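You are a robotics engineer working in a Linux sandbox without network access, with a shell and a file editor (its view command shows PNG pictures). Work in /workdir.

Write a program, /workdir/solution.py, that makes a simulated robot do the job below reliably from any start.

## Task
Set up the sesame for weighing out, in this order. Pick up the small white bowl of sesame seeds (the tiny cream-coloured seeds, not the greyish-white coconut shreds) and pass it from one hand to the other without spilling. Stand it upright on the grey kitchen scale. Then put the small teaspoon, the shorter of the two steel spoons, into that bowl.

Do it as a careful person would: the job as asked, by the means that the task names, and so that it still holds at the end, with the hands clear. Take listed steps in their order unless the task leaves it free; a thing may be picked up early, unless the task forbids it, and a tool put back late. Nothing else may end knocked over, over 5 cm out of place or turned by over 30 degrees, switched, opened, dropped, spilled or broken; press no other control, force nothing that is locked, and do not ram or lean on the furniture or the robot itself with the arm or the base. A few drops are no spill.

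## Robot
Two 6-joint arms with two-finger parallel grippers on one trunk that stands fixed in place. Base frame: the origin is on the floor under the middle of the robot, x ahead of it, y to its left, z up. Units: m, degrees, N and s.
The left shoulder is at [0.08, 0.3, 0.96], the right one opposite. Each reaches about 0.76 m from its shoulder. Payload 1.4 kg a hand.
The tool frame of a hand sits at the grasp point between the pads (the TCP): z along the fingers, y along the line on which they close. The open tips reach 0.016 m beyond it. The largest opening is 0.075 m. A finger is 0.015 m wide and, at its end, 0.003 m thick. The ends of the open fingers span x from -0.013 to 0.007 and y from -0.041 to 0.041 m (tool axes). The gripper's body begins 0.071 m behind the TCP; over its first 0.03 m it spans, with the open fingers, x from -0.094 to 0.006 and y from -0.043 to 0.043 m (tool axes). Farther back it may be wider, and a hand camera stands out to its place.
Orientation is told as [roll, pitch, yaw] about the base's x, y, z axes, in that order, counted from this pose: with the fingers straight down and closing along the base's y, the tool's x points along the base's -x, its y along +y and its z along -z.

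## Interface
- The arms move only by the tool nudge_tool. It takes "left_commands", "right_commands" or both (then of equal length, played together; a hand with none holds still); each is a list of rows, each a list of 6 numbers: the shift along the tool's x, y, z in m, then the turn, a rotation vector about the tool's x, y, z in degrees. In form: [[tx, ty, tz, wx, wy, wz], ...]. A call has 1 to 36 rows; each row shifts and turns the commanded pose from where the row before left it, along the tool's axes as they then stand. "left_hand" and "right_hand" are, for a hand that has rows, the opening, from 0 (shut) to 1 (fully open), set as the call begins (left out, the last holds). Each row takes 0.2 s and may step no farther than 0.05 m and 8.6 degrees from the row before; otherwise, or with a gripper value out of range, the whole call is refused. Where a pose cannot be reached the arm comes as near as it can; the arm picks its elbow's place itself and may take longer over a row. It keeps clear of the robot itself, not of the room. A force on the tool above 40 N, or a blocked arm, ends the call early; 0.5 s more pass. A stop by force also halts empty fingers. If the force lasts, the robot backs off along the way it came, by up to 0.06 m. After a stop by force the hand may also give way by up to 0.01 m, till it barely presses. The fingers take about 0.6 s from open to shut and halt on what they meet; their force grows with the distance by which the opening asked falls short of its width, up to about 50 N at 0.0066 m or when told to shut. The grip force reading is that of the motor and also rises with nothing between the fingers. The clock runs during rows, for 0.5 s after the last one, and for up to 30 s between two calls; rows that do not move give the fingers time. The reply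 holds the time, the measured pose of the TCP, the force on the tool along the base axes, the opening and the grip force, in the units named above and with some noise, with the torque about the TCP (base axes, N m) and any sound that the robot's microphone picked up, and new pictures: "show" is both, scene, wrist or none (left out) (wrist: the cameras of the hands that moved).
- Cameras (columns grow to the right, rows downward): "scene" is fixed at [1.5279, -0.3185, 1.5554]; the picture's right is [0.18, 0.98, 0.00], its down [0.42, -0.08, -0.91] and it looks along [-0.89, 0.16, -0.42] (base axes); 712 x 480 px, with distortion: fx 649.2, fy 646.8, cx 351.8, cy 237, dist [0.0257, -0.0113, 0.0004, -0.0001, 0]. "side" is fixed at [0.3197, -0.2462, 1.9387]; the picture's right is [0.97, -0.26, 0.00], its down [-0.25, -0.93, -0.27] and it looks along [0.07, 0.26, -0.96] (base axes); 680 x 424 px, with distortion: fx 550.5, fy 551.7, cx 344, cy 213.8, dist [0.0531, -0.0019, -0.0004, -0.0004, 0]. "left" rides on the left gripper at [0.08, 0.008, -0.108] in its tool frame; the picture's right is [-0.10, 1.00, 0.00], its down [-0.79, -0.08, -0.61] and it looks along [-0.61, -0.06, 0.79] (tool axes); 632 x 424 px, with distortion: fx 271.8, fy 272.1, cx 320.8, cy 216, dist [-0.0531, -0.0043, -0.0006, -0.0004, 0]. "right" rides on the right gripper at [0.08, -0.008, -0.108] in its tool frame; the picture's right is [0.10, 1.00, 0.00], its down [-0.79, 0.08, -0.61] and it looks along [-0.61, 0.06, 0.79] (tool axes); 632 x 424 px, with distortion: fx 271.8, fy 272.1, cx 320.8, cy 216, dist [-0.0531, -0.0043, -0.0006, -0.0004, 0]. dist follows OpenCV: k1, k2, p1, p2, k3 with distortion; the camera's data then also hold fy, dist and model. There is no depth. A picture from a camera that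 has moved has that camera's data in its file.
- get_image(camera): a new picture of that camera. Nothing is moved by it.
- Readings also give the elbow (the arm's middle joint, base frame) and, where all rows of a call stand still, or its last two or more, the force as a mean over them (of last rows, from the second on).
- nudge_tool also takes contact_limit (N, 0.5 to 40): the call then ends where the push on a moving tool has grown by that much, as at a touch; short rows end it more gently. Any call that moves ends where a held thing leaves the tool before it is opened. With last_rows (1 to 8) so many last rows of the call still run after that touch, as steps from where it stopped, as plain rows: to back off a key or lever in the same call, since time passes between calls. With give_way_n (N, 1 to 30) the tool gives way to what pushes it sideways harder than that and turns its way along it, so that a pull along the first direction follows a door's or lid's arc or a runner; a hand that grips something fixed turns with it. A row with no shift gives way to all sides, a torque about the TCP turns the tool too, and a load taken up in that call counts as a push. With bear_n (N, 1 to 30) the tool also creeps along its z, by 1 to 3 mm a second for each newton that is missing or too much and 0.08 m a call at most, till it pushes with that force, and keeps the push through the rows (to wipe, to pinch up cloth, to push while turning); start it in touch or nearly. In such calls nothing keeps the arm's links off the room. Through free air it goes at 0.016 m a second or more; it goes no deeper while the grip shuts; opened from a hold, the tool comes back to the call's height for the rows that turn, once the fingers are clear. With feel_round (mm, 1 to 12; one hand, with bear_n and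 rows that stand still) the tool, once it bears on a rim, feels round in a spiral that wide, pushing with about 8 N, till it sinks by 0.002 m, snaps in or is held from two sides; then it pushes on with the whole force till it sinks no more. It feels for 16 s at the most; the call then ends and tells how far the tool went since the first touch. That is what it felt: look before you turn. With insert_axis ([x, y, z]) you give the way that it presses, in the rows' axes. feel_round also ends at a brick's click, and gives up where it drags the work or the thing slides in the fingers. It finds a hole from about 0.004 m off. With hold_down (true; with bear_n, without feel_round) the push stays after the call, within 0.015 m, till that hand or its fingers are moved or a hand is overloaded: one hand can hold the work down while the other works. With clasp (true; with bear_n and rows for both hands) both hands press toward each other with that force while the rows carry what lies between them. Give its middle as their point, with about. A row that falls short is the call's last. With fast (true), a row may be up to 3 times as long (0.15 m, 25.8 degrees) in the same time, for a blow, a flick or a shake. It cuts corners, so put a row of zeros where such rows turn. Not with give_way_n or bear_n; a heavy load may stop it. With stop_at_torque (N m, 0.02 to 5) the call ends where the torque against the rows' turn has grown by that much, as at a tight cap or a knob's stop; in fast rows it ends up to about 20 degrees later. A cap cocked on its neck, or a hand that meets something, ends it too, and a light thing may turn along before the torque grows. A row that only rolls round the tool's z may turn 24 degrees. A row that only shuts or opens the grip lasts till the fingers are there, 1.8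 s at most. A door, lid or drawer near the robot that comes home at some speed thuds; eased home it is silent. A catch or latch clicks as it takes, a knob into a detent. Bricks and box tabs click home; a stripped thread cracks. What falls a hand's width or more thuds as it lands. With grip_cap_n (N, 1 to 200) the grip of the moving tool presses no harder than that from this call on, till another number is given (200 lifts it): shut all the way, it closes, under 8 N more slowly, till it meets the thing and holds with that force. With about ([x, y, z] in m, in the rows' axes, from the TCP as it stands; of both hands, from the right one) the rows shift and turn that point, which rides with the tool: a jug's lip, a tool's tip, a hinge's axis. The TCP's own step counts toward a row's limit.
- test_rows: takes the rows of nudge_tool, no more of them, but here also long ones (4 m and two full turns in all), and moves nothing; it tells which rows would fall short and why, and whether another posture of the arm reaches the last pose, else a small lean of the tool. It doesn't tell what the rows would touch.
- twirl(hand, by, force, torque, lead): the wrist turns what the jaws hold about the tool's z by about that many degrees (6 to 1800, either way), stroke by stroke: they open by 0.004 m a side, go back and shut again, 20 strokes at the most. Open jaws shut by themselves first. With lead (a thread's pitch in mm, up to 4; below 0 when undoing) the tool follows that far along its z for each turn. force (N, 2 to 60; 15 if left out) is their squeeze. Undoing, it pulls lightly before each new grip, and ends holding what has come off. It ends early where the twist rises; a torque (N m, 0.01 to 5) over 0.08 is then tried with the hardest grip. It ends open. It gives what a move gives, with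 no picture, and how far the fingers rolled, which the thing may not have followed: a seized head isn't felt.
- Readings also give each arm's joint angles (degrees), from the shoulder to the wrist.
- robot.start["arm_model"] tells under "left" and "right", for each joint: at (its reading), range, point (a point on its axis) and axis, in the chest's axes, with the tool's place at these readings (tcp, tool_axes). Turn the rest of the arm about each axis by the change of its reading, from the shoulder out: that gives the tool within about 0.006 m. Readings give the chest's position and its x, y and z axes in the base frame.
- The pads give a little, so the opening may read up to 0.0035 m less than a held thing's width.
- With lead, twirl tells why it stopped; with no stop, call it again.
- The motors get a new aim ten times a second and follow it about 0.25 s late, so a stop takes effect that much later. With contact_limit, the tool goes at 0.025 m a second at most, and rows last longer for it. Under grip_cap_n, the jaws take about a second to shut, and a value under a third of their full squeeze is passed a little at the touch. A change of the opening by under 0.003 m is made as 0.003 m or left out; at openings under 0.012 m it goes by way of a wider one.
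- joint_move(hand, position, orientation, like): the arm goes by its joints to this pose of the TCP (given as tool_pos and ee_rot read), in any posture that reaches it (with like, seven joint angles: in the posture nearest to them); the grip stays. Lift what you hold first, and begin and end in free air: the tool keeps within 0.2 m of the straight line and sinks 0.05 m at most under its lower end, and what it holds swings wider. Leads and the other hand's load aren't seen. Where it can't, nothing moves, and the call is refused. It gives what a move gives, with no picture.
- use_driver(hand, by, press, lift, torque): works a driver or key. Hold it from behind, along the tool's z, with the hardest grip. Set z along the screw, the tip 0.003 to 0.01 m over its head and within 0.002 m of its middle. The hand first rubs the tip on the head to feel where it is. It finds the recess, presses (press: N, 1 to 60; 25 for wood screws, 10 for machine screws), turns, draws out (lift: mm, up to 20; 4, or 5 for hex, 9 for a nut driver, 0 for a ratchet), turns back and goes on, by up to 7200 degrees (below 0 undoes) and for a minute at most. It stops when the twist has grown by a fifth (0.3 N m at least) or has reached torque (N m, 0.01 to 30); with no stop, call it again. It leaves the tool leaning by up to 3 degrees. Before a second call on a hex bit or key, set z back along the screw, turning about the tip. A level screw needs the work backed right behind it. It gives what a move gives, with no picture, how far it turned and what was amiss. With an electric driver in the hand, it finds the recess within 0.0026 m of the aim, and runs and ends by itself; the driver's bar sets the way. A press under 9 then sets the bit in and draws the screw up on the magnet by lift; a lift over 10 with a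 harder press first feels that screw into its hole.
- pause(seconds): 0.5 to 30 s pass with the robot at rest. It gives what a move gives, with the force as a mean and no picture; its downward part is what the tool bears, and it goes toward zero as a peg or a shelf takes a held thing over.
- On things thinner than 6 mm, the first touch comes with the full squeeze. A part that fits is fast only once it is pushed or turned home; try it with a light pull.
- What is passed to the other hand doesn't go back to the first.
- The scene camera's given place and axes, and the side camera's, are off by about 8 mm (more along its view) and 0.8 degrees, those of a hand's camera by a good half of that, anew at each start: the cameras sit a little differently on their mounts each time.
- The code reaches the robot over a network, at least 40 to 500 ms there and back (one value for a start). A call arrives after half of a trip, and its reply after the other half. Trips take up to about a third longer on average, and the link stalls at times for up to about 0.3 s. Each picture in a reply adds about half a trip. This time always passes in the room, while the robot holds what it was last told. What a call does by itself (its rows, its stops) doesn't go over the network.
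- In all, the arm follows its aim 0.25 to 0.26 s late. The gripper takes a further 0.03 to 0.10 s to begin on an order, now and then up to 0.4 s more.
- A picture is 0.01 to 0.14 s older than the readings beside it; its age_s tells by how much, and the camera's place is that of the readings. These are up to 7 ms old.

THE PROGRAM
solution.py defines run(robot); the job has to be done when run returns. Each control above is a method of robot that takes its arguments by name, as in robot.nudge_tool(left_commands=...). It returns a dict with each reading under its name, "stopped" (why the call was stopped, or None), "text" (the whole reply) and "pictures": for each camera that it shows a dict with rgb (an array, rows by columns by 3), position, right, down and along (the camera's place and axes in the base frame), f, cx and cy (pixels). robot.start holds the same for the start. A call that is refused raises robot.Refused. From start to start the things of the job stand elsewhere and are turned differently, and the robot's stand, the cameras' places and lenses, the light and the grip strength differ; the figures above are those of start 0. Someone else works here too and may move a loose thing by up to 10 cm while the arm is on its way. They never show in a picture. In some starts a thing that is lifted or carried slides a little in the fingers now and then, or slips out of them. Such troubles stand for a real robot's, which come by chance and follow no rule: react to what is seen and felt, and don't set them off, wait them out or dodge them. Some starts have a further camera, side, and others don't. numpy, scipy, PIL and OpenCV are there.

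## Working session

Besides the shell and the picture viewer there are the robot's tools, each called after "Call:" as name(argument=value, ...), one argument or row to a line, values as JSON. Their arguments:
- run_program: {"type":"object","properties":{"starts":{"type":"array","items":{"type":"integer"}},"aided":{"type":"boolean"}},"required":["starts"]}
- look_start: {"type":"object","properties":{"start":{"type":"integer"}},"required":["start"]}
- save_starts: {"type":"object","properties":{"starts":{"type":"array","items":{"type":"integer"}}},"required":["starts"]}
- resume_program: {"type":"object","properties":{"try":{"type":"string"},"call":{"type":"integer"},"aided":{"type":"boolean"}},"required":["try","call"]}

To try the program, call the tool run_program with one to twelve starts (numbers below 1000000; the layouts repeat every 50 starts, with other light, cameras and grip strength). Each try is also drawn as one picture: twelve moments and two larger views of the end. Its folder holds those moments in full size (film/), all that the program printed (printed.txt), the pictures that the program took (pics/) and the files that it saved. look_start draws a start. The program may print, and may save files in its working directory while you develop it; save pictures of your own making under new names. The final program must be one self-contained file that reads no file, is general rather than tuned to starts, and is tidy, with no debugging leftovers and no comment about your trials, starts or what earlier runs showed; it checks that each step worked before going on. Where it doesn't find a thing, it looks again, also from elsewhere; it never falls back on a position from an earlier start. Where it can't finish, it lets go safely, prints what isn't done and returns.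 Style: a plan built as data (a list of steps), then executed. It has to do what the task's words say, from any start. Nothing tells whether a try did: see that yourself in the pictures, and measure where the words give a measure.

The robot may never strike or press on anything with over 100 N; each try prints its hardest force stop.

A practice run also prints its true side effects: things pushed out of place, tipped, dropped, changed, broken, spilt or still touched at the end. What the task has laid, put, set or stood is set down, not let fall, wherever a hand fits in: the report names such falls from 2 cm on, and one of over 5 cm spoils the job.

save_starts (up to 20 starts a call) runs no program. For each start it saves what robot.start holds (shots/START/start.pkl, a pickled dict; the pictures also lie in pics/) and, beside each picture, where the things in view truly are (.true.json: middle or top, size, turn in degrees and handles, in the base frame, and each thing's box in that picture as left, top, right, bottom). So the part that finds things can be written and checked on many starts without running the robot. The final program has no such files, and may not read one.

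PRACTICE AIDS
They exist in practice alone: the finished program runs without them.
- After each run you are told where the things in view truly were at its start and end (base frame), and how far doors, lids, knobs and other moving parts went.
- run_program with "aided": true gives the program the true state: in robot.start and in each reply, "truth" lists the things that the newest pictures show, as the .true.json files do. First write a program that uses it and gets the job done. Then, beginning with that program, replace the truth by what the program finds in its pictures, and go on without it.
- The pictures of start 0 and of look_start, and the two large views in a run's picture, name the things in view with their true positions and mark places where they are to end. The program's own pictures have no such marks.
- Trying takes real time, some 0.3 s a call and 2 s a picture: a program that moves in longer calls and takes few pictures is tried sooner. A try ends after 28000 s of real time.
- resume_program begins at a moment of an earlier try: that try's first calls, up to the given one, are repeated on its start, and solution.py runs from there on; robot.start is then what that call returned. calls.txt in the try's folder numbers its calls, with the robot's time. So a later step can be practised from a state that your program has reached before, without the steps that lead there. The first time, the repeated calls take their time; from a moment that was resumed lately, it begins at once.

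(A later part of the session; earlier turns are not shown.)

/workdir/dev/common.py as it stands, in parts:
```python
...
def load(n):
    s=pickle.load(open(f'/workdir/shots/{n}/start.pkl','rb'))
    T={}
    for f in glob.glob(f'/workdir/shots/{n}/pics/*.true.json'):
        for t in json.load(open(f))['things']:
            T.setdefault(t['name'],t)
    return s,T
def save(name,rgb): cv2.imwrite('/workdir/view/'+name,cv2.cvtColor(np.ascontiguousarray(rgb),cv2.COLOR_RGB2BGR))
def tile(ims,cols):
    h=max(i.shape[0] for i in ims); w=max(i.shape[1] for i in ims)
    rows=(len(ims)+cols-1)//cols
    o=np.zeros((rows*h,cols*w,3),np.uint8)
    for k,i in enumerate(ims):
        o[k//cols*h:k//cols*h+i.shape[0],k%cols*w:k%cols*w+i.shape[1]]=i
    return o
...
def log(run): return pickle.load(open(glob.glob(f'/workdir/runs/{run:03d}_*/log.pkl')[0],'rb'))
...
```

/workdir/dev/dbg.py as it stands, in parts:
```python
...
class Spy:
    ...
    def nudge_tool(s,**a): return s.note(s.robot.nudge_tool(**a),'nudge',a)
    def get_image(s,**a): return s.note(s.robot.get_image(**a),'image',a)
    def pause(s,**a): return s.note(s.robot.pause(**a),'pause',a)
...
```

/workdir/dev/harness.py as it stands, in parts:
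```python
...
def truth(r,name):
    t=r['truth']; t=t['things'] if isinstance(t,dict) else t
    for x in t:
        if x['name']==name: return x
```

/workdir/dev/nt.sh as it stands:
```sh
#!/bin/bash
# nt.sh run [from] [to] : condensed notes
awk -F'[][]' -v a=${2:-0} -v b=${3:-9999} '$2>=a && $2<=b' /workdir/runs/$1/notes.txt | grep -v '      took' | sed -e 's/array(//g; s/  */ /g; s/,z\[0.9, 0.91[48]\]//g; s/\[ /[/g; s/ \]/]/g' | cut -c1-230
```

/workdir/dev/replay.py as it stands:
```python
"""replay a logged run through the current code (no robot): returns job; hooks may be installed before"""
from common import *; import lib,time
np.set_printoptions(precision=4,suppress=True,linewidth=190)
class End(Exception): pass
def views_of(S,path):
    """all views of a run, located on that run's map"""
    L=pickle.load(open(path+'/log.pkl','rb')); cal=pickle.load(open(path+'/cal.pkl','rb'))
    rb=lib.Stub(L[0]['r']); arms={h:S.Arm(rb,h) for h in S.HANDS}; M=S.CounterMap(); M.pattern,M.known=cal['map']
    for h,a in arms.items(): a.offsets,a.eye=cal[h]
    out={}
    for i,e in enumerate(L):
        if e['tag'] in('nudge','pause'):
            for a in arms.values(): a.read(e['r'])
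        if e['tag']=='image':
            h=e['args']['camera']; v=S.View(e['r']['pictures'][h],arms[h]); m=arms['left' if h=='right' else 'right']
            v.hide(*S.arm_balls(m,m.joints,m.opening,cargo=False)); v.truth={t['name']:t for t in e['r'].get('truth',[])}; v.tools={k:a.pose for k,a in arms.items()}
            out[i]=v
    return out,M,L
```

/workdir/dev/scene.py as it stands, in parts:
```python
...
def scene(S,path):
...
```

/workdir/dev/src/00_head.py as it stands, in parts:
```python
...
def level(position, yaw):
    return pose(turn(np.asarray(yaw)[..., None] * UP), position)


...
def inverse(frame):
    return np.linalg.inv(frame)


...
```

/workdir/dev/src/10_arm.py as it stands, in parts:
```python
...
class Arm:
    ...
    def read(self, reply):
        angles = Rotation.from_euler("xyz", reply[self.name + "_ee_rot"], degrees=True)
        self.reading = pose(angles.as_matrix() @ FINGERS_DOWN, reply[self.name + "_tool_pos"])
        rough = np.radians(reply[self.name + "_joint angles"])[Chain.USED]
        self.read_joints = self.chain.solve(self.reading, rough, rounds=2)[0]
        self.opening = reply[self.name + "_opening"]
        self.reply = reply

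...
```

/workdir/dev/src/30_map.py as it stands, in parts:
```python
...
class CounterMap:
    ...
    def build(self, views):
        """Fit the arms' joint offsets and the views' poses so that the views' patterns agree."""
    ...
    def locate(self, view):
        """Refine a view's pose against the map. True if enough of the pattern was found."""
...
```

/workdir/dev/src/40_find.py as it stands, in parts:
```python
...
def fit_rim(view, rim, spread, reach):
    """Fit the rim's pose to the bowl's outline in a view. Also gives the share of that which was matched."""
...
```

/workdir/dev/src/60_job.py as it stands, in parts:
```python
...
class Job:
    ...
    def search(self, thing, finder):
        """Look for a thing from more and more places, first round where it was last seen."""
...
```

View /workdir/view/a.png

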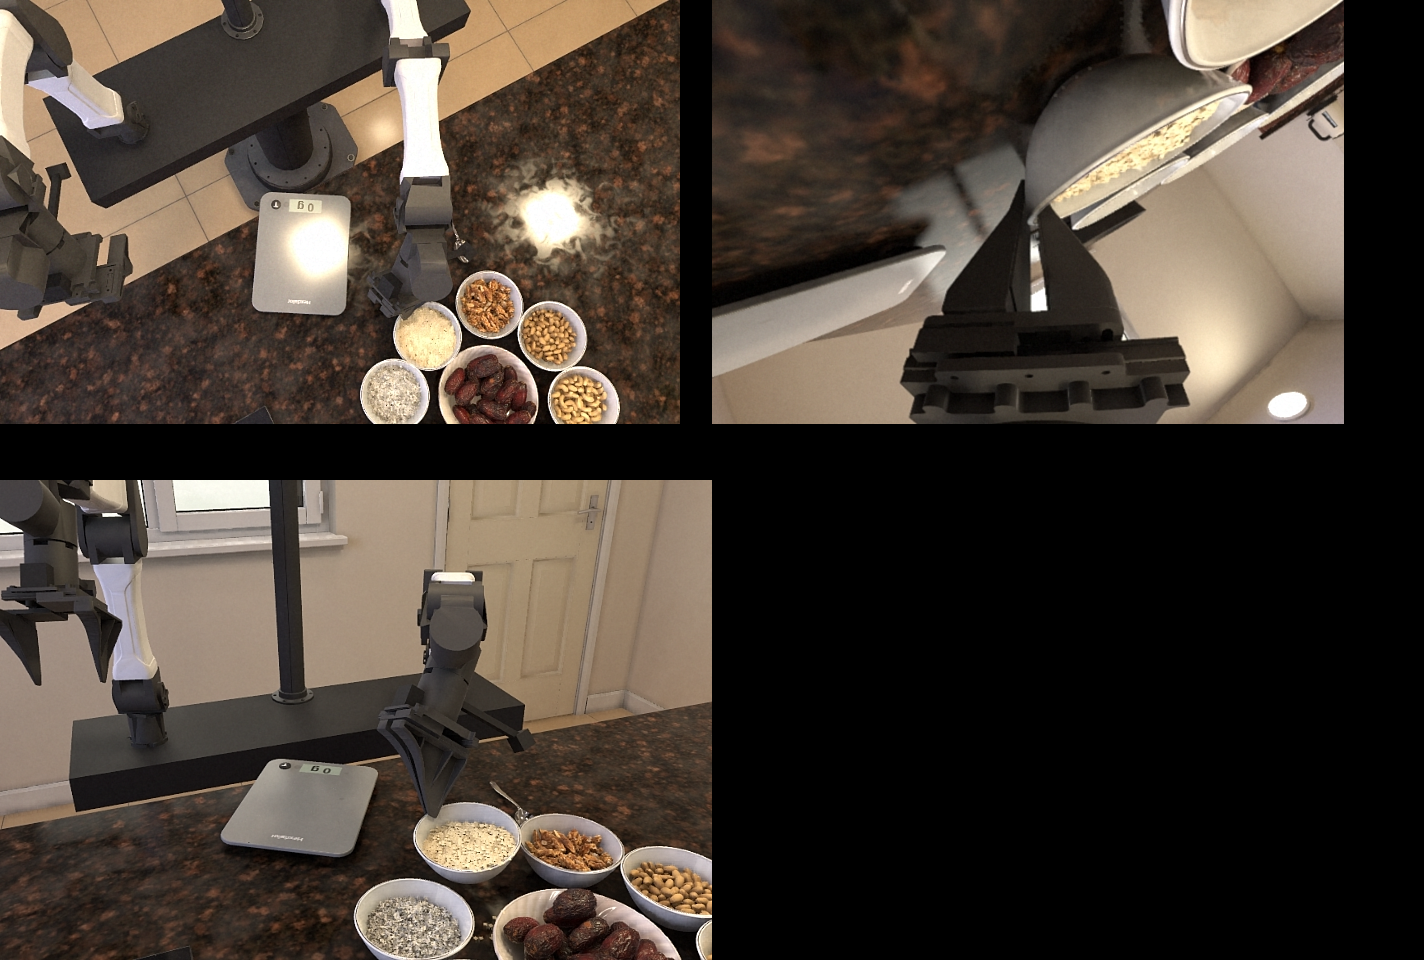

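```bash
cd /workdir/dev; python3 -c "
from common import *
g=sorted(glob.glob('/workdir/runs/010_start6/pics/*scene.png'))
ims=[cv2.resize(cv2.imread(x)[...,::-1][300:470,385:555],None,fx=2.4,fy=2.4,interpolation=cv2.INTER_CUBIC) for x in [g[0]]+g[4:]]
ims.append(cv2.resize(cv2.imread('/workdir/runs/011_start6/pics/065_side.png')[...,::-1][285:395,375:485],(408,408),interpolation=cv2.INTER_CUBIC))
save('a.png',tile(ims,3))"
```

```text
(no output)
```

View /workdir/view/a.png

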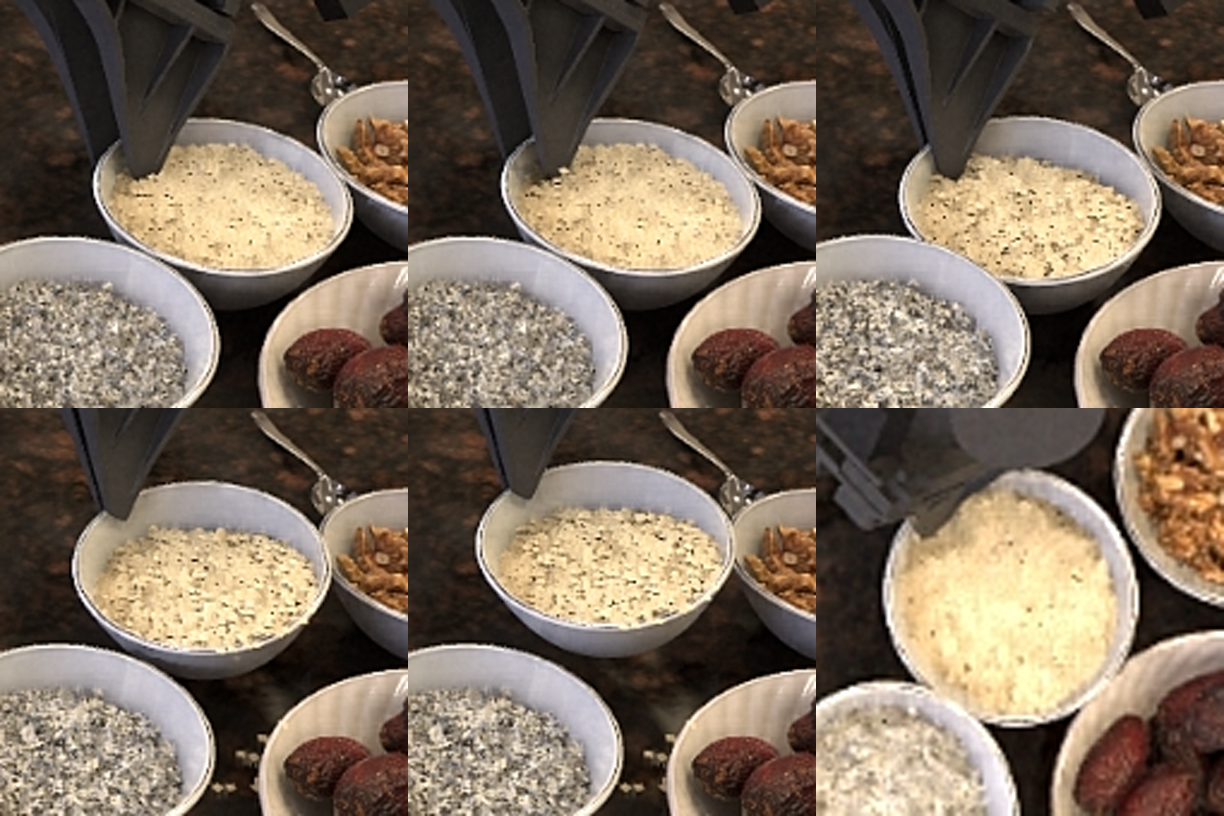

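```bash
cd /workdir; cat > solution.py <<'E'
def run(robot):
    for k in range(3):
        r=robot.get_image(camera='scene')
        print([(x['centre'],x['yaw'],x['tilt']) for x in r.get('truth',[]) if x['name']=='sesame bowl'])
        robot.pause(seconds=1.0)
    robot.get_image(camera='left')
E
for r in 008_start0 008_start10 009_start1 009_start2 009_start3 009_start4 009_start5 009_start6; do echo == $r; dev/nt.sh $r 39 | grep 'grip 0.0 \|bowl=\|see_bowl' | sed 's/scale=.*//; s/drift.*bowl=//; s/teaspoon.*//; s/,z\[.*//; s/F=.*o=/o=/' | awk '/see_bowl/{printf " est %s %s %s\n",$4,$(NF-1),$NF; next} {printf "\n%s",$0}' | grep -v '^$' | head -9; done
```

```text
== 008_start0
[41] look left 365 [0.637, 0.064, 0.925],y-90.0,t0 est 0.54 [0. 0.]
[43] grip 0.0 l p=[0.583 0.0666 0.9434] q=[28 50 46 57 88 -74] o=0.0037
[52] look right 531 [0.48, 0.004, 0.96],y-126.0,t5 est 0.81 [-0.2 -4.9]
[56] look right 550 [0.471, -0.001, 0.965],y-126.0,t3 est 0.75 [-0.3 -1.]
[61] grip 0.0 r p=[0.4876 -0.0522 0.9793] q=[23 27 78 39 72 17] o=0.0062
[73] look left 292 [0.407, -0.189, 0.969],y-136.0,t4 est 0.96 [3.9 0.4]
[80] look left 400 [0.431, -0.263, 0.957],y-136.0,t0 est 0.97 [-0.3 0.5]
[89] look left 419 [0.433, -0.267, 0.943],y-137.0,t0 est 0.98 [0. 0.]
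[93] look left 715 [0.433, -0.267, 0.943],y-137.0,t0
== 008_start10
[41] look left 203 [0.687, 0.014, 0.925],y-90.0,t0 est 0.51 [0. 0.]
[46] grip 0.0 l p=[0.6444 -0.0068 0.9443] q=[26 55 47 25 70 -46] o=0.0039
[56] look right 452 [0.472, 0.002, 0.961],y-134.0,t3 est 0.82 [2.1 -4.8]
[61] look right 480 [0.463, -0.003, 0.965],y-134.0,t3 est 0.72 [0.8 -1.3]
[65] look right 451 [0.463, -0.003, 0.965],y-134.0,t3 est 0.74 [0.7 -1.7]
[69] grip 0.0 r p=[0.4961 -0.0447 0.9752] q=[23 30 74 40 70 16] o=0.009
[79] look left 259 [0.492, -0.197, 0.973],y-146.0,t8 est 0.96 [6.7 3.9]
[89] look left 321 [0.499, -0.195, 0.943],y-147.0,t0 est 0.96 [0. 0.]
[93] look left 667 [0.499, -0.195, 0.943],y-147.0,t0
== 009_start1
[41] look left 285 [0.637, 0.064, 0.925],y-90.0,t0 est 0.99 [0. 0.]
[43] grip 0.0 l p=[0.5895 0.0866 0.9427] q=[21 47 50 57 101 91] o=0.0039
[52] look right 469 [0.481, -0.002, 0.962],y-135.0,t3 est 1.0 [3.9 1.6]
[56] look right 420 [0.478, -0.003, 0.962],y-135.0,t0 est 1.0 [0.8 0.5]
[60] grip 0.0 r p=[0.4635 -0.0506 0.9789] q=[26 27 74 51 82 43] o=0.0039
[70] look left 471 [0.393, -0.146, 0.963],y-138.0,t2 est 0.81 [0.5 -6.7]
[79] look left 533 [0.393, -0.141, 0.943],y-138.0,t0 est 0.97 [0. 0.]
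[83] look right 535 [0.393, -0.141, 0.943],y-138.0,t0
[90] look right 1221 [0.393, -0.141, 0.943],y-138.0,t0
== 009_start2
[41] look right 473 [0.687, -0.086, 0.925],y-90.0,t0 est 0.9 [0. 0.]
[45] grip 0.0 r p=[0.6445 -0.1311 0.941] q=[16 54 41 48 102 59] o=0.0039
[65] look left 461 [0.501, 0.024, 0.925],y-95.0,t0 est 1.0 [0. 0.]
[67] grip 0.0 l p=[0.4548 0.0537 0.9413] q=[29 21 93 40 95 80] o=0.0039
[75] look right 654 [0.492, -0.054, 0.964],y-118.0,t5 est 0.97 [5.2 1.9]
[81] look right 566 [0.488, -0.057, 0.963],y-118.0,t1 est 1.0 [0.4 -0.1]
[84] grip 0.0 r p=[0.4625 -0.1132 0.9811] q=[17 22 82 50 78 36] o=0.0035
[94] look left 318 [0.449, -0.334, 0.961],y-121.0,t3 est 0.99 [2.7 -3.]
[103] look left 379 [0.444, -0.338, 0.943],y-122.0,t0 est 1.0 [0. 0.]
== 009_start3
[41] look right 328 [0.687, -0.036, 0.925],y-90.0,t0 est 0.89 [0. 0.]
[44] grip 0.0 r p=[0.658 -0.1021 0.9409] q=[21 53 46 38 111 57] o=0.0042
[56] look left 535 [0.487, -0.044, 0.968],y-99.0,t1 est 0.91 [0.1 -0.1]
[60] look left 493 [0.487, -0.044, 0.968],y-99.0,t1 est 0.88 [0.2 -0.1]
[63] grip 0.0 l p=[0.4993 -0.0113 0.9833] q=[30 38 60 46 76 23] o=0.0046
[73] look right 609 [0.44, -0.201, 0.963],y-75.0,t2 est 0.92 [3. 0.7]
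[84] look right 684 [0.439, -0.204, 0.943],y-74.0,t0 est 0.89 [0. 0.]
[88] look right 624 [0.439, -0.204, 0.943],y-74.0,t0
[91] look right 461 [0.439, -0.204, 0.943],y-74.0,t0
== 009_start4
[41] look left 280 [0.687, 0.114, 0.925],y-90.0,t0 est 0.89 [0. 0.]
[44] grip 0.0 l p=[0.6523 0.105 0.9432] q=[19 53 45 40 80 -50] o=0.0041
[54] look right 703 [0.469, -0.068, 0.962],y-158.0,t6 est 0.95 [-2.3 -4.7]
[58] look right 742 [0.465, -0.071, 0.962],y-158.0,t1 est 0.96 [0. -0.6]
[61] grip 0.0 r p=[0.463 -0.113 0.9788] q=[17 21 84 48 78 35] o=0.0038
[72] look left 683 [0.458, -0.066, 0.965],y-160.0,t3 est 1.0 [3.2 -1.8]
[81] look left 680 [0.452, -0.067, 0.943],y-160.0,t0 est 1.0 [0. 0.]
[85] look left 994 [0.452, -0.067, 0.943],y-160.0,t0
[88] look left 677 [0.452, -0.067, 0.943],y-160.0,t0
== 009_start5
[41] look left 238 [0.687, 0.014, 0.925],y-90.0,t0 est 0.82 [0. 0.]
[45] grip 0.0 l p=[0.6397 -0.0097 0.9447] q=[27 57 40 33 74 -46] o=0.004
[55] look right 384 [0.482, 0.061, 0.964],y-138.0,t6 est 1.0 [-2. -5.4]
[59] look right 421 [0.48, 0.062, 0.965],y-138.0,t0 est 1.0 [-0.1 -0.3]
[64] grip 0.0 r p=[0.4913 0.0103 0.9827] q=[30 35 66 43 76 23] o=0.0039
[76] look left 463 [0.463, -0.089, 0.968],y-140.0,t3 est 0.98 [3.1 -2.2]
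[86] look left 565 [0.466, -0.095, 0.943],y-141.0,t0 est 1.0 [0. 0.]
[90] look left 394 [0.466, -0.095, 0.943],y-141.0,t0
[93] look left 391 [0.466, -0.095, 0.943],y-141.0,t0
== 009_start6
[41] look left 223 [0.687, 0.014, 0.925],y-90.0,t0 est 0.88 [0. 0.]
[47] grip 0.0 l p=[0.627 0.0145 0.9431] q=[26 55 42 38 74 -52] o=0.0042
[55] look right 394 [0.498, 0.042, 0.962],y-141.0,t3 est 0.96 [-2.4 -2.5]
[59] look right 394 [0.498, 0.042, 0.962],y-141.0,t3 est 0.91 [-2.3 -2.5]
[62] grip 0.0 r p=[0.4989 0.0035 0.9795] q=[28 32 72 36 74 22] o=0.004
[73] look left 557 [0.458, -0.112, 0.96],y-146.0,t2 est 0.93 [1.5 -1.6]
[82] look left 612 [0.455, -0.118, 0.943],y-146.0,t0 est 0.98 [0. 0.]
[86] look left 722 [0.455, -0.118, 0.943],y-146.0,t0
[89] look left 649 [0.455, -0.118, 0.943],y-146.0,t0
```

Call:
resume_program(
  try="009_start6",
  call=48,
  aided=true,
)

```text
start 6: the program ran to its end; ended at 131 s after 7 calls; force stops 0; side effects: spilled 6 ml or g; sesame bowl is still touched; something was spilt; picture: runs/012_start6/film.png
truly, at the start (base frame, m): sesame bowl middle [0.687, 0.014, 0.925], turned -90.0 degrees; kitchen scale middle [0.455, -0.115, 0.909], turned -121.0 degrees; teaspoon middle [0.546, 0.153, 0.907], turned -8.0 degrees; kitchen scale tare button middle [0.353, -0.117, 0.919], slid to -0.0 (shut 0.0, open 0.002); walnut piece middle [0.654, 0.136, 0.93], turned -79.0 degrees; walnut piece middle [0.674, 0.154, 0.929], turned -87.0 degrees; right island unit drawer middle [0.602, -0.55, 0.779], slid to 0.0 (shut 0.0, open 0.475); walnut piece middle [0.682, 0.169, 0.932], turned -64.0 degrees; walnut half middle [0.664, 0.119, 0.93], turned -99.0 degrees; walnut half middle [0.677, 0.133, 0.933], turned -91.0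 degrees; hob power key middle [0.684, -0.46, 0.906], slid to -0.0 (shut 0.0, open 0.002); walnut piece middle [0.692, 0.166, 0.925], turned -88.0 degrees; walnut piece middle [0.693, 0.156, 0.927], turned -65.0 degrees; walnut piece middle [0.672, 0.099, 0.927], turned -66.0 degrees; walnut bowl middle [0.694, 0.129, 0.925], turned -90.0 degrees; hob minus key middle [0.684, -0.5, 0.906], slid to -0.0 (shut 0.0, open 0.002)
truly, at the end (base frame, m): sesame bowl middle [0.675, 0.009, 0.956], turned -102.0 degrees; kitchen scale middle [0.455, -0.115, 0.909], turned -121.0 degrees; teaspoon middle [0.546, 0.153, 0.907], turned -8.0 degrees; walnut piece middle [0.672, 0.099, 0.927], turned -66.0 degrees; walnut piece middle [0.682, 0.094, 0.926], turned -89.0 degrees; walnut piece middle [0.692, 0.094, 0.929], turned -79.0 degrees; walnut piece middle [0.705, 0.09, 0.935], turned -109.0 degrees; walnut half middle [0.664, 0.119, 0.93], turned -99.0 degrees; walnut half middle [0.687, 0.11, 0.932], turned -99.0 degrees; walnut piece middle [0.707, 0.1, 0.935], turned -76.0 degrees; walnut piece middle [0.722, 0.097, 0.937], turned -81.0 degrees; walnut piece middle [0.654, 0.136, 0.93], turned -79.0 degrees; walnut half middle [0.677, 0.133, 0.933], turned -91.0 degrees; walnut bowl middle [0.694, 0.129, 0.925], turned -90.0 degrees; walnut half middle [0.722, 0.117, 0.941], turned -91.0 degrees; coconut bowl middle [0.746, -0.087, 0.925], turned -89.0 degrees
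truly, parts that move: kitchen scale tare button slides from 0 (shut) to 2 (open) mm: -0 at the start, -0 to -0 on the way, -0 at the end; right island unit drawer slides from 0 (shut) to 475 (open) mm: 0 at the start, 0 to 0 on the way, 0 at the end; hob power key slides from 0 (shut) to 2 (open) mm: -0 at the start, -0 to -0 on the way, -0 at the end; hob minus key slides from 0 (shut) to 2 (open) mm: -0 at the start, -0 to -0 on the way, -0 at the end
[([0.675, 0.01, 0.956], -102.0, 5)]
[([0.675, 0.01, 0.956], -102.0, 5)]
[([0.675, 0.009, 0.956], -102.0, 5)]
```

```bash
cd /workdir/dev; python3 -c "
from common import *
g=sorted(glob.glob('/workdir/runs/012_start6/pics/*scene.png'))
ims=[cv2.resize(cv2.imread(x)[...,::-1][300:470,385:555],None,fx=2.4,fy=2.4,interpolation=cv2.INTER_CUBIC) for x in g]
g=sorted(glob.glob('/workdir/runs/012_start6/pics/*left.png'))[-1]
ims.append(cv2.resize(cv2.imread(g)[...,::-1][40:280,280:560],(408,350)))
g=sorted(glob.glob('/workdir/runs/011_start6/pics/*left.png'))[-1]
ims.append(cv2.resize(cv2.imread(g)[...,::-1][40:280,280:560],(408,350)))
save('a.png',tile(ims,3))"
```

```text
(no output)
```

View /workdir/view/a.png

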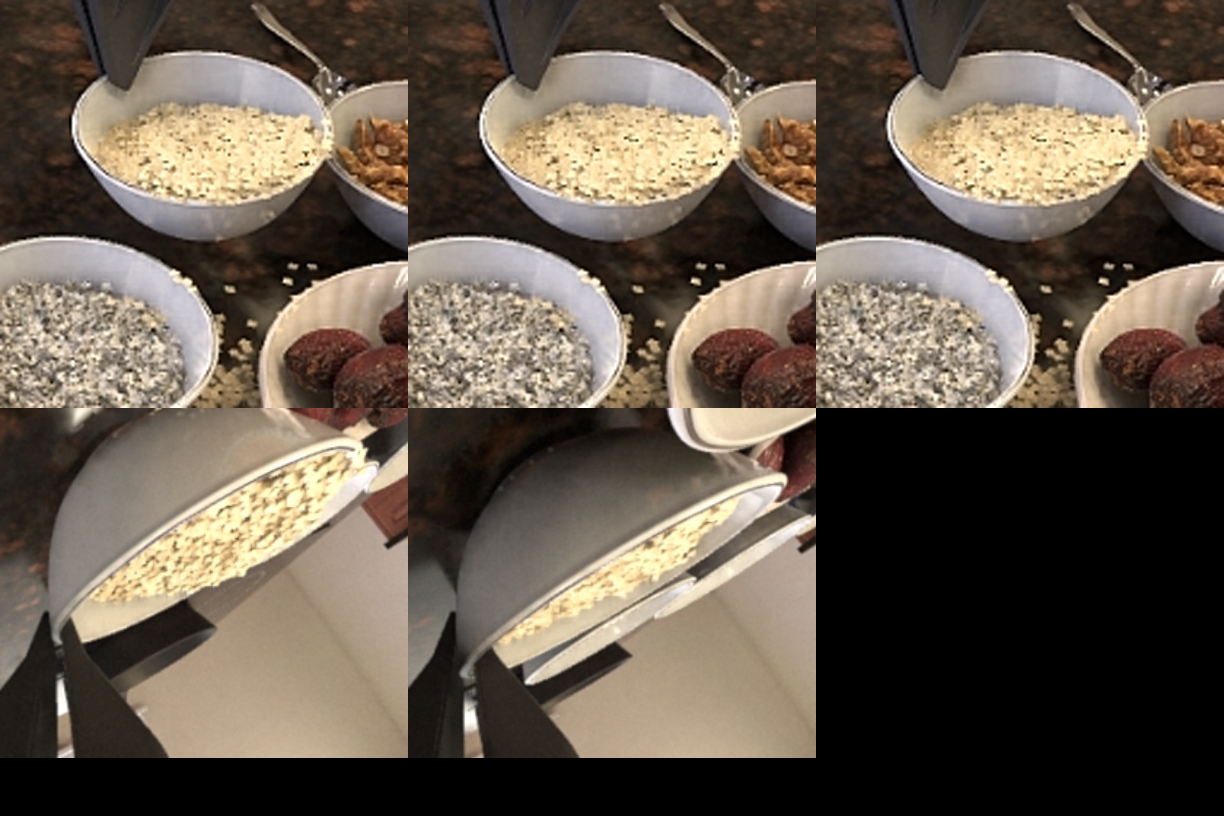

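```bash
cd /workdir/dev; python3 - <<'E'
from common import *
L=pickle.load(open('/workdir/runs/009_start6/log.pkl','rb'))
rows=L[48]['args']['left_commands']
print(np.round(np.array(rows)*[1e3,1e3,1e3,1,1,1],1))
open('/workdir/solution.py','w').write(f'''ROWS={rows!r}
def run(robot):
    for i,row in enumerate(ROWS[:11]):
        q=robot.nudge_tool(left_commands=[row],show='both')
        print(i,q['left_tool_pos'],q['left_opening'],[(x['centre'],x['yaw'],x['tilt']) for x in q.get('truth',[]) if x['name']=='sesame bowl'])
''')
E
```

```text
[[-0.8  0.6 -0.5 -0.1 -0.1  0.1]
 [-2.3  1.9 -1.5 -0.4 -0.2  0.2]
 [-3.7  3.  -2.3 -0.6 -0.3  0.3]
 [-4.8  4.  -3.  -0.7 -0.4  0.4]
 [-5.6  4.6 -3.5 -0.9 -0.5  0.4]
 [-6.   3.9 -4.5 -0.7 -0.4  0.3]
 [-5.9  0.7 -6.3  0.   0.1 -0. ]
 [-5.6  0.4 -5.8  0.1 -0.  -0. ]
 [-4.8  0.3 -5.   0.1 -0.  -0. ]
 [-3.7  0.2 -3.8  0.1 -0.  -0. ]
 [-2.3  0.1 -2.4  0.  -0.  -0. ]
 [-0.8  0.  -0.8  0.  -0.  -0. ]
 [ 0.  -0.   0.  -0.   0.   0. ]]
```

Call:
resume_program(
  try="009_start6",
  call=47,
  aided=true,
)

```text
start 6: the program ran to its end; ended at 135 s after 11 calls; force stops 0; side effects: sesame bowl is still touched; picture: runs/013_start6/film.png
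truly, at the start (base frame, m): sesame bowl middle [0.687, 0.014, 0.925], turned -90.0 degrees; kitchen scale middle [0.455, -0.115, 0.909], turned -121.0 degrees; teaspoon middle [0.546, 0.153, 0.907], turned -8.0 degrees; kitchen scale tare button middle [0.353, -0.117, 0.919], slid to -0.0 (shut 0.0, open 0.002); walnut piece middle [0.654, 0.136, 0.93], turned -79.0 degrees; walnut piece middle [0.674, 0.154, 0.929], turned -87.0 degrees; right island unit drawer middle [0.602, -0.55, 0.779], slid to 0.0 (shut 0.0, open 0.475); walnut piece middle [0.682, 0.169, 0.932], turned -64.0 degrees; walnut half middle [0.664, 0.119, 0.93], turned -99.0 degrees; walnut half middle [0.677, 0.133, 0.933], turned -91.0 degrees; hob power key middle [0.684, -0.46, 0.906], slid to -0.0 (shut 0.0, open 0.002); walnut piece middle [0.692, 0.166, 0.925], turned -88.0 degrees; walnut piece middle [0.693, 0.156, 0.927], turned -65.0 degrees; walnut piece middle [0.672, 0.099, 0.927], turned -66.0 degrees; walnut bowl middle [0.694, 0.129, 0.925], turned -90.0 degrees; hob minus key middle [0.684, -0.5, 0.906], slid to -0.0 (shut 0.0, open 0.002)
truly, at the end (base frame, m): sesame bowl middle [0.67, 0.01, 0.951], turned -97.0 degrees; kitchen scale middle [0.455, -0.115, 0.909], turned -121.0 degrees; teaspoon middle [0.546, 0.153, 0.907], turned -8.0 degrees; walnut piece middle [0.682, 0.094, 0.926], turned -89.0 degrees; walnut piece middle [0.672, 0.099, 0.927], turned -66.0 degrees; walnut piece middle [0.692, 0.094, 0.929], turned -79.0 degrees; walnut piece middle [0.705, 0.09, 0.935], turned -109.0 degrees; walnut half middle [0.664, 0.119, 0.93], turned -99.0 degrees; walnut half middle [0.687, 0.11, 0.932], turned -99.0 degrees; walnut piece middle [0.707, 0.1, 0.935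], turned -76.0 degrees; walnut piece middle [0.722, 0.097, 0.937], turned -81.0 degrees; walnut piece middle [0.654, 0.136, 0.93], turned -79.0 degrees; walnut half middle [0.677, 0.133, 0.933], turned -91.0 degrees; walnut bowl middle [0.694, 0.129, 0.925], turned -90.0 degrees; coconut bowl middle [0.746, -0.088, 0.925], turned -89.0 degrees; walnut half middle [0.722, 0.117, 0.941], turned -91.0 degrees
truly, parts that move: kitchen scale tare button slides from 0 (shut) to 2 (open) mm: -0 at the start, -0 to -0 on the way, -0 at the end; right island unit drawer slides from 0 (shut) to 475 (open) mm: 0 at the start, 0 to 0 on the way, 0 at the end; hob power key slides from 0 (shut) to 2 (open) mm: -0 at the start, -0 to -0 on the way, -0 at the end; hob minus key slides from 0 (shut) to 2 (open) mm: -0 at the start, -0 to -0 on the way, -0 at the end
0 [0.6365, -0.0134, 0.9626] 0.0042 [([0.689, 0.01, 0.926], -97.0, 4)]
1 [0.636, -0.0123, 0.9626] 0.0043 [([0.688, 0.011, 0.926], -97.0, 4)]
2 [0.6337, -0.0136, 0.9642] 0.0043 [([0.685, 0.011, 0.926], -97.0, 4)]
3 [0.6337, -0.0131, 0.9641] 0.0043 [([0.685, 0.011, 0.926], -97.0, 4)]
4 [0.6309, -0.0117, 0.9669] 0.0043 [([0.683, 0.013, 0.928], -97.0, 4)]
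5 [0.6324, -0.0125, 0.9703] 0.0043 [([0.684, 0.013, 0.931], -97.0, 4)]
6 [0.6296, -0.0138, 0.9738] 0.0043 [([0.681, 0.012, 0.934], -97.0, 4)]
7 [0.6258, -0.0153, 0.9808] 0.0043 [([0.678, 0.01, 0.941], -97.0, 4)]
8 [0.6214, -0.0154, 0.9855] 0.0043 [([0.674, 0.01, 0.946], -97.0, 4)]
9 [0.6194, -0.015, 0.9876] 0.0043 [([0.672, 0.011, 0.947], -97.0, 4)]
10 [0.6178, -0.0161, 0.9901] 0.0043 [([0.67, 0.01, 0.951], -97.0, 4)]
```

```bash
cd /workdir/dev; python3 - <<'E'
from common import *
L=pickle.load(open('/workdir/runs/009_start6/log.pkl','rb'))
rows=[[-.003,.0002,-.0032,0,0,0]]*6
open('/workdir/solution.py','w').write(f'''ROWS={rows!r}
def run(robot):
    for i,row in enumerate(ROWS):
        q=robot.nudge_tool(left_commands=[row],show='both')
        print(i,q['left_tool_pos'],q['left_opening'],[(x['centre'],x['yaw'],x['tilt']) for x in q.get('truth',[]) if x['name']=='sesame bowl'])
''')
E
tail -3 ../runs/013_start6/calls.txt
```

```text
56 131.9 s nudge_tool
57 133.2 s nudge_tool
58 134.5 s nudge_tool
```

Call:
resume_program(
  try="013_start6",
  call=58,
  aided=true,
)

```text
start 6: the program ran to its end; ended at 143 s after 6 calls; force stops 0; side effects: sesame bowl is still touched; picture: runs/014_start6/film.png
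truly, at the start (base frame, m): sesame bowl middle [0.687, 0.014, 0.925], turned -90.0 degrees; kitchen scale middle [0.455, -0.115, 0.909], turned -121.0 degrees; teaspoon middle [0.546, 0.153, 0.907], turned -8.0 degrees; kitchen scale tare button middle [0.353, -0.117, 0.919], slid to -0.0 (shut 0.0, open 0.002); walnut piece middle [0.654, 0.136, 0.93], turned -79.0 degrees; walnut piece middle [0.674, 0.154, 0.929], turned -87.0 degrees; right island unit drawer middle [0.602, -0.55, 0.779], slid to 0.0 (shut 0.0, open 0.475); walnut piece middle [0.682, 0.169, 0.932], turned -64.0 degrees; walnut half middle [0.664, 0.119, 0.93], turned -99.0 degrees; walnut half middle [0.677, 0.133, 0.933], turned -91.0 degrees; hob power key middle [0.684, -0.46, 0.906], slid to -0.0 (shut 0.0, open 0.002); walnut piece middle [0.692, 0.166, 0.925], turned -88.0 degrees; walnut piece middle [0.693, 0.156, 0.927], turned -65.0 degrees; walnut piece middle [0.672, 0.099, 0.927], turned -66.0 degrees; walnut bowl middle [0.694, 0.129, 0.925], turned -90.0 degrees; hob minus key middle [0.684, -0.5, 0.906], slid to -0.0 (shut 0.0, open 0.002)
truly, at the end (base frame, m): sesame bowl middle [0.657, 0.008, 0.973], turned -97.0 degrees; kitchen scale middle [0.455, -0.115, 0.909], turned -121.0 degrees; teaspoon middle [0.546, 0.153, 0.907], turned -8.0 degrees; walnut piece middle [0.672, 0.099, 0.927], turned -66.0 degrees; walnut piece middle [0.682, 0.094, 0.926], turned -89.0 degrees; walnut piece middle [0.692, 0.094, 0.929], turned -79.0 degrees; walnut piece middle [0.705, 0.09, 0.935], turned -109.0 degrees; walnut half middle [0.664, 0.119, 0.93], turned -99.0 degrees; walnut half middle [0.687, 0.11, 0.932], turned -99.0 degrees; walnut piece middle [0.707, 0.1, 0.935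], turned -76.0 degrees; walnut piece middle [0.654, 0.136, 0.93], turned -79.0 degrees; walnut piece middle [0.722, 0.097, 0.937], turned -81.0 degrees; walnut half middle [0.677, 0.133, 0.933], turned -91.0 degrees; walnut bowl middle [0.694, 0.129, 0.925], turned -90.0 degrees; walnut half middle [0.722, 0.117, 0.941], turned -91.0 degrees; coconut bowl middle [0.746, -0.088, 0.925], turned -89.0 degrees
truly, parts that move: kitchen scale tare button slides from 0 (shut) to 2 (open) mm: -0 at the start, -0 to -0 on the way, -0 at the end; right island unit drawer slides from 0 (shut) to 475 (open) mm: 0 at the start, 0 to 0 on the way, 0 at the end; hob power key slides from 0 (shut) to 2 (open) mm: -0 at the start, -0 to -0 on the way, -0 at the end; hob minus key slides from 0 (shut) to 2 (open) mm: -0 at the start, -0 to -0 on the way, -0 at the end
0 [0.616, -0.0161, 0.9948] 0.0043 [([0.668, 0.009, 0.955], -97.0, 4)]
1 [0.6137, -0.0172, 0.9984] 0.0043 [([0.666, 0.008, 0.958], -97.0, 4)]
2 [0.6116, -0.0172, 1.0029] 0.0043 [([0.664, 0.009, 0.962], -97.0, 4)]
3 [0.6101, -0.0181, 1.0103] 0.0043 [([0.663, 0.007, 0.971], -97.0, 4)]
4 [0.6085, -0.0176, 1.014] 0.0043 [([0.661, 0.008, 0.974], -97.0, 4)]
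5 [0.6046, -0.0179, 1.0129] 0.0043 [([0.657, 0.008, 0.973], -97.0, 4)]
```

```bash
cd /workdir/dev; cat > opens.py <<'E'
from common import *; import sys
for run in sys.argv[1:]:
    L=pickle.load(open(f'/workdir/runs/{run}/log.pkl','rb')); out=[]
    for h in('left','right'):
        last=None; s=''
        for i,e in enumerate(L):
            o=e['r'].get(h+'_opening')
            if o is None: continue
            if o<.012:
                if last is None or abs(o-last)>.00015: s+=f' {i}:{o*1e3:.1f}'+(f'({e["r"][h+"_gripper_force"]:.0f}N)' if last is None else ''); last=o
            elif last is not None: last=None; s+=' |'
        out.append(h[0]+s)
    print(run,'  '.join(out))
E
python3 opens.py 008_start0 008_start10 009_start{1,2,3,4,5,6}
```

```text
008_start0 l 43:3.7(50N) 61:3.9 | 98:6.9(50N) |  r 61:6.2(50N) 62:5.5 63:4.1 70:3.9 77:4.1 78:3.9 82:4.1 83:3.9 |
008_start10 l 46:3.9(57N) 47:4.3 64:3.9 66:4.3 | 102:6.2(57N) |  r 69:9.0(57N) 70:7.0 71:5.1 |
009_start1 l 43:3.9(54N) |  r 60:3.9(55N) 62:3.6 | 111:6.5(54N) |
009_start2 l 67:3.9(57N) 78:4.3 79:3.9 |  r 45:3.9(57N) | 84:3.5(57N) | 121:1.2(57N) | 138:6.2(57N) 150:6.6 |
009_start3 l 63:4.6(53N) 65:4.0 76:4.2 77:4.0 | 131:1.9(53N) |  r 44:4.2(53N) 51:3.9 | 97:0.0(36N) |
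009_start4 l 44:4.1(57N) 47:3.8 48:4.1 49:3.8 50:4.1 53:3.8 56:4.1 57:3.8 61:4.1 | 93:7.0(57N) |  r 61:3.8(57N) 62:3.5 |
009_start5 l 45:4.0(52N) 46:4.2 48:4.0 51:4.2 52:4.0 64:4.2 65:4.0 | 99:6.1(52N) |  r 64:3.9(52N) 65:3.6 |
009_start6 l 47:4.2(50N) 48:3.7 | 93:5.8(50N) |  r 62:4.0(50N) 63:3.4 70:3.2 |
```

```bash
cd /workdir/dev; cat > held.py <<'E'
from replay import *; import sys,re
S=lib.build()
for run in sys.argv[1:]:
    path='/workdir/runs/'+run
    N=open(path+'/notes.txt').read().splitlines(); V,M,L=views_of(S,path)
    grips=[(int(l[1:].split(']')[0]),l.split()[3]) for l in N if ' grip 0.0 ' in l]
    prev=None
    for i,v in V.items():
        if i<39 or 'sesame bowl' not in v.truth: continue
        T=v.truth['sesame bowl']; h='left' if v.arm.name=='right' else 'right'
        g=[k for k,a in grips if k<i and a==h[0]]
        if T['foot_top_z'][0]<.924 or not g or g[-1]==prev: continue
        prev=g[-1]
        M.locate(v); est=[l for l in N if 'see_bowl' in l and int(l[1:].split(']')[0]) in(i,i+1)][0]
        c=np.array(re.search(r'\[([-\d. ]+)\] tilt',est).group(1).split(),float)
        if '008' in run: c=np.array(T['centre'])+[0,0,.024]+([.005,-.002,0] if '10' in run else [-.004,-.006,0])
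        rim,sh=S.fit_rim(v,S.level(c,0.),S.IN_HAND,.012)
        G=S.inverse(rim)@v.tools[h]; p=G[:3,3]; az=np.arctan2(p[1],p[0]); y=G[:3,1]; flip=np.sign(y[:2]@p[:2]); n=y*flip
        daz=(np.arctan2(n[1],n[0])-az+np.pi)%(2*np.pi)-np.pi
        down=np.cross(n,np.cross(n,[0,0,1.])); down/=np.linalg.norm(down); lean=np.arctan2(-G[:3,2]@np.cross(y,down),G[:3,2]@down)
        bodyaz=(np.degrees(np.arctan2(*(rim[:3,:3]@n)[1::-1]))-T['yaw'])%360
        print(f'{run:12s} {i:3d} {h[0]} flip {flip:+.0f} lean {np.degrees(lean):3.0f} r {np.hypot(*p[:2])*1e3:.1f} z {p[2]*1e3:5.1f} daz*flip {np.degrees(daz)*flip:5.1f} wall lean {np.degrees(np.arcsin(-n[2])):.1f} normal az in bowl {bodyaz:.0f} share {sh:.2f}')
E
python3 held.py 008_start0 008_start10 009_start{1,2,3,4,5,6}
```

```text
008_start0    52 l flip -1 lean  14 r 51.8 z  -3.9 daz*flip  -3.3 wall lean 24.4 normal az in bowl 266 share 1.00
008_start0    73 r flip -1 lean  33 r 51.5 z -12.6 daz*flip  -3.0 wall lean 23.9 normal az in bowl 65 share 0.98
008_start10   56 l flip -1 lean  53 r 52.9 z  -1.7 daz*flip   1.8 wall lean 25.9 normal az in bowl 294 share 1.00
008_start10   79 r flip -1 lean  39 r 47.4 z -16.0 daz*flip  -0.4 wall lean 24.0 normal az in bowl 76 share 0.97
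009_start1    52 l flip +1 lean  15 r 50.8 z  -6.3 daz*flip  -8.9 wall lean 24.4 normal az in bowl 245 share 0.99
009_start1    70 r flip -1 lean  18 r 41.8 z  -0.0 daz*flip  -8.2 wall lean 18.4 normal az in bowl 35 share 0.81
009_start2    75 l flip +1 lean  16 r 49.4 z  -7.7 daz*flip -11.5 wall lean 24.7 normal az in bowl 228 share 1.00
009_start2    94 r flip -1 lean  18 r 53.4 z  -3.0 daz*flip  -7.3 wall lean 22.3 normal az in bowl 19 share 1.00
009_start3    56 r flip -1 lean  40 r 51.8 z  -4.1 daz*flip  -8.9 wall lean 25.2 normal az in bowl 334 share 0.92
009_start3    73 l flip +1 lean  33 r 47.8 z  -3.8 daz*flip  -5.5 wall lean 24.2 normal az in bowl 167 share 0.89
009_start4    54 l flip -1 lean  40 r 51.7 z  -4.0 daz*flip   1.6 wall lean 25.8 normal az in bowl 303 share 0.95
009_start4    72 r flip -1 lean  18 r 51.5 z  -4.5 daz*flip  -9.8 wall lean 24.0 normal az in bowl 58 share 1.00
009_start5    55 l flip -1 lean  52 r 53.6 z  -4.1 daz*flip  -0.9 wall lean 24.8 normal az in bowl 298 share 0.99
009_start5    76 r flip -1 lean  32 r 52.2 z  -7.0 daz*flip  -4.7 wall lean 22.1 normal az in bowl 68 share 0.96
009_start6    55 l flip -1 lean  44 r 58.4 z  -1.2 daz*flip  -3.7 wall lean 24.3 normal az in bowl 295 share 0.97
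009_start6    73 r flip -1 lean  31 r 54.2 z  -1.9 daz*flip  -6.2 wall lean 22.8 normal az in bowl 75 share 0.89
```

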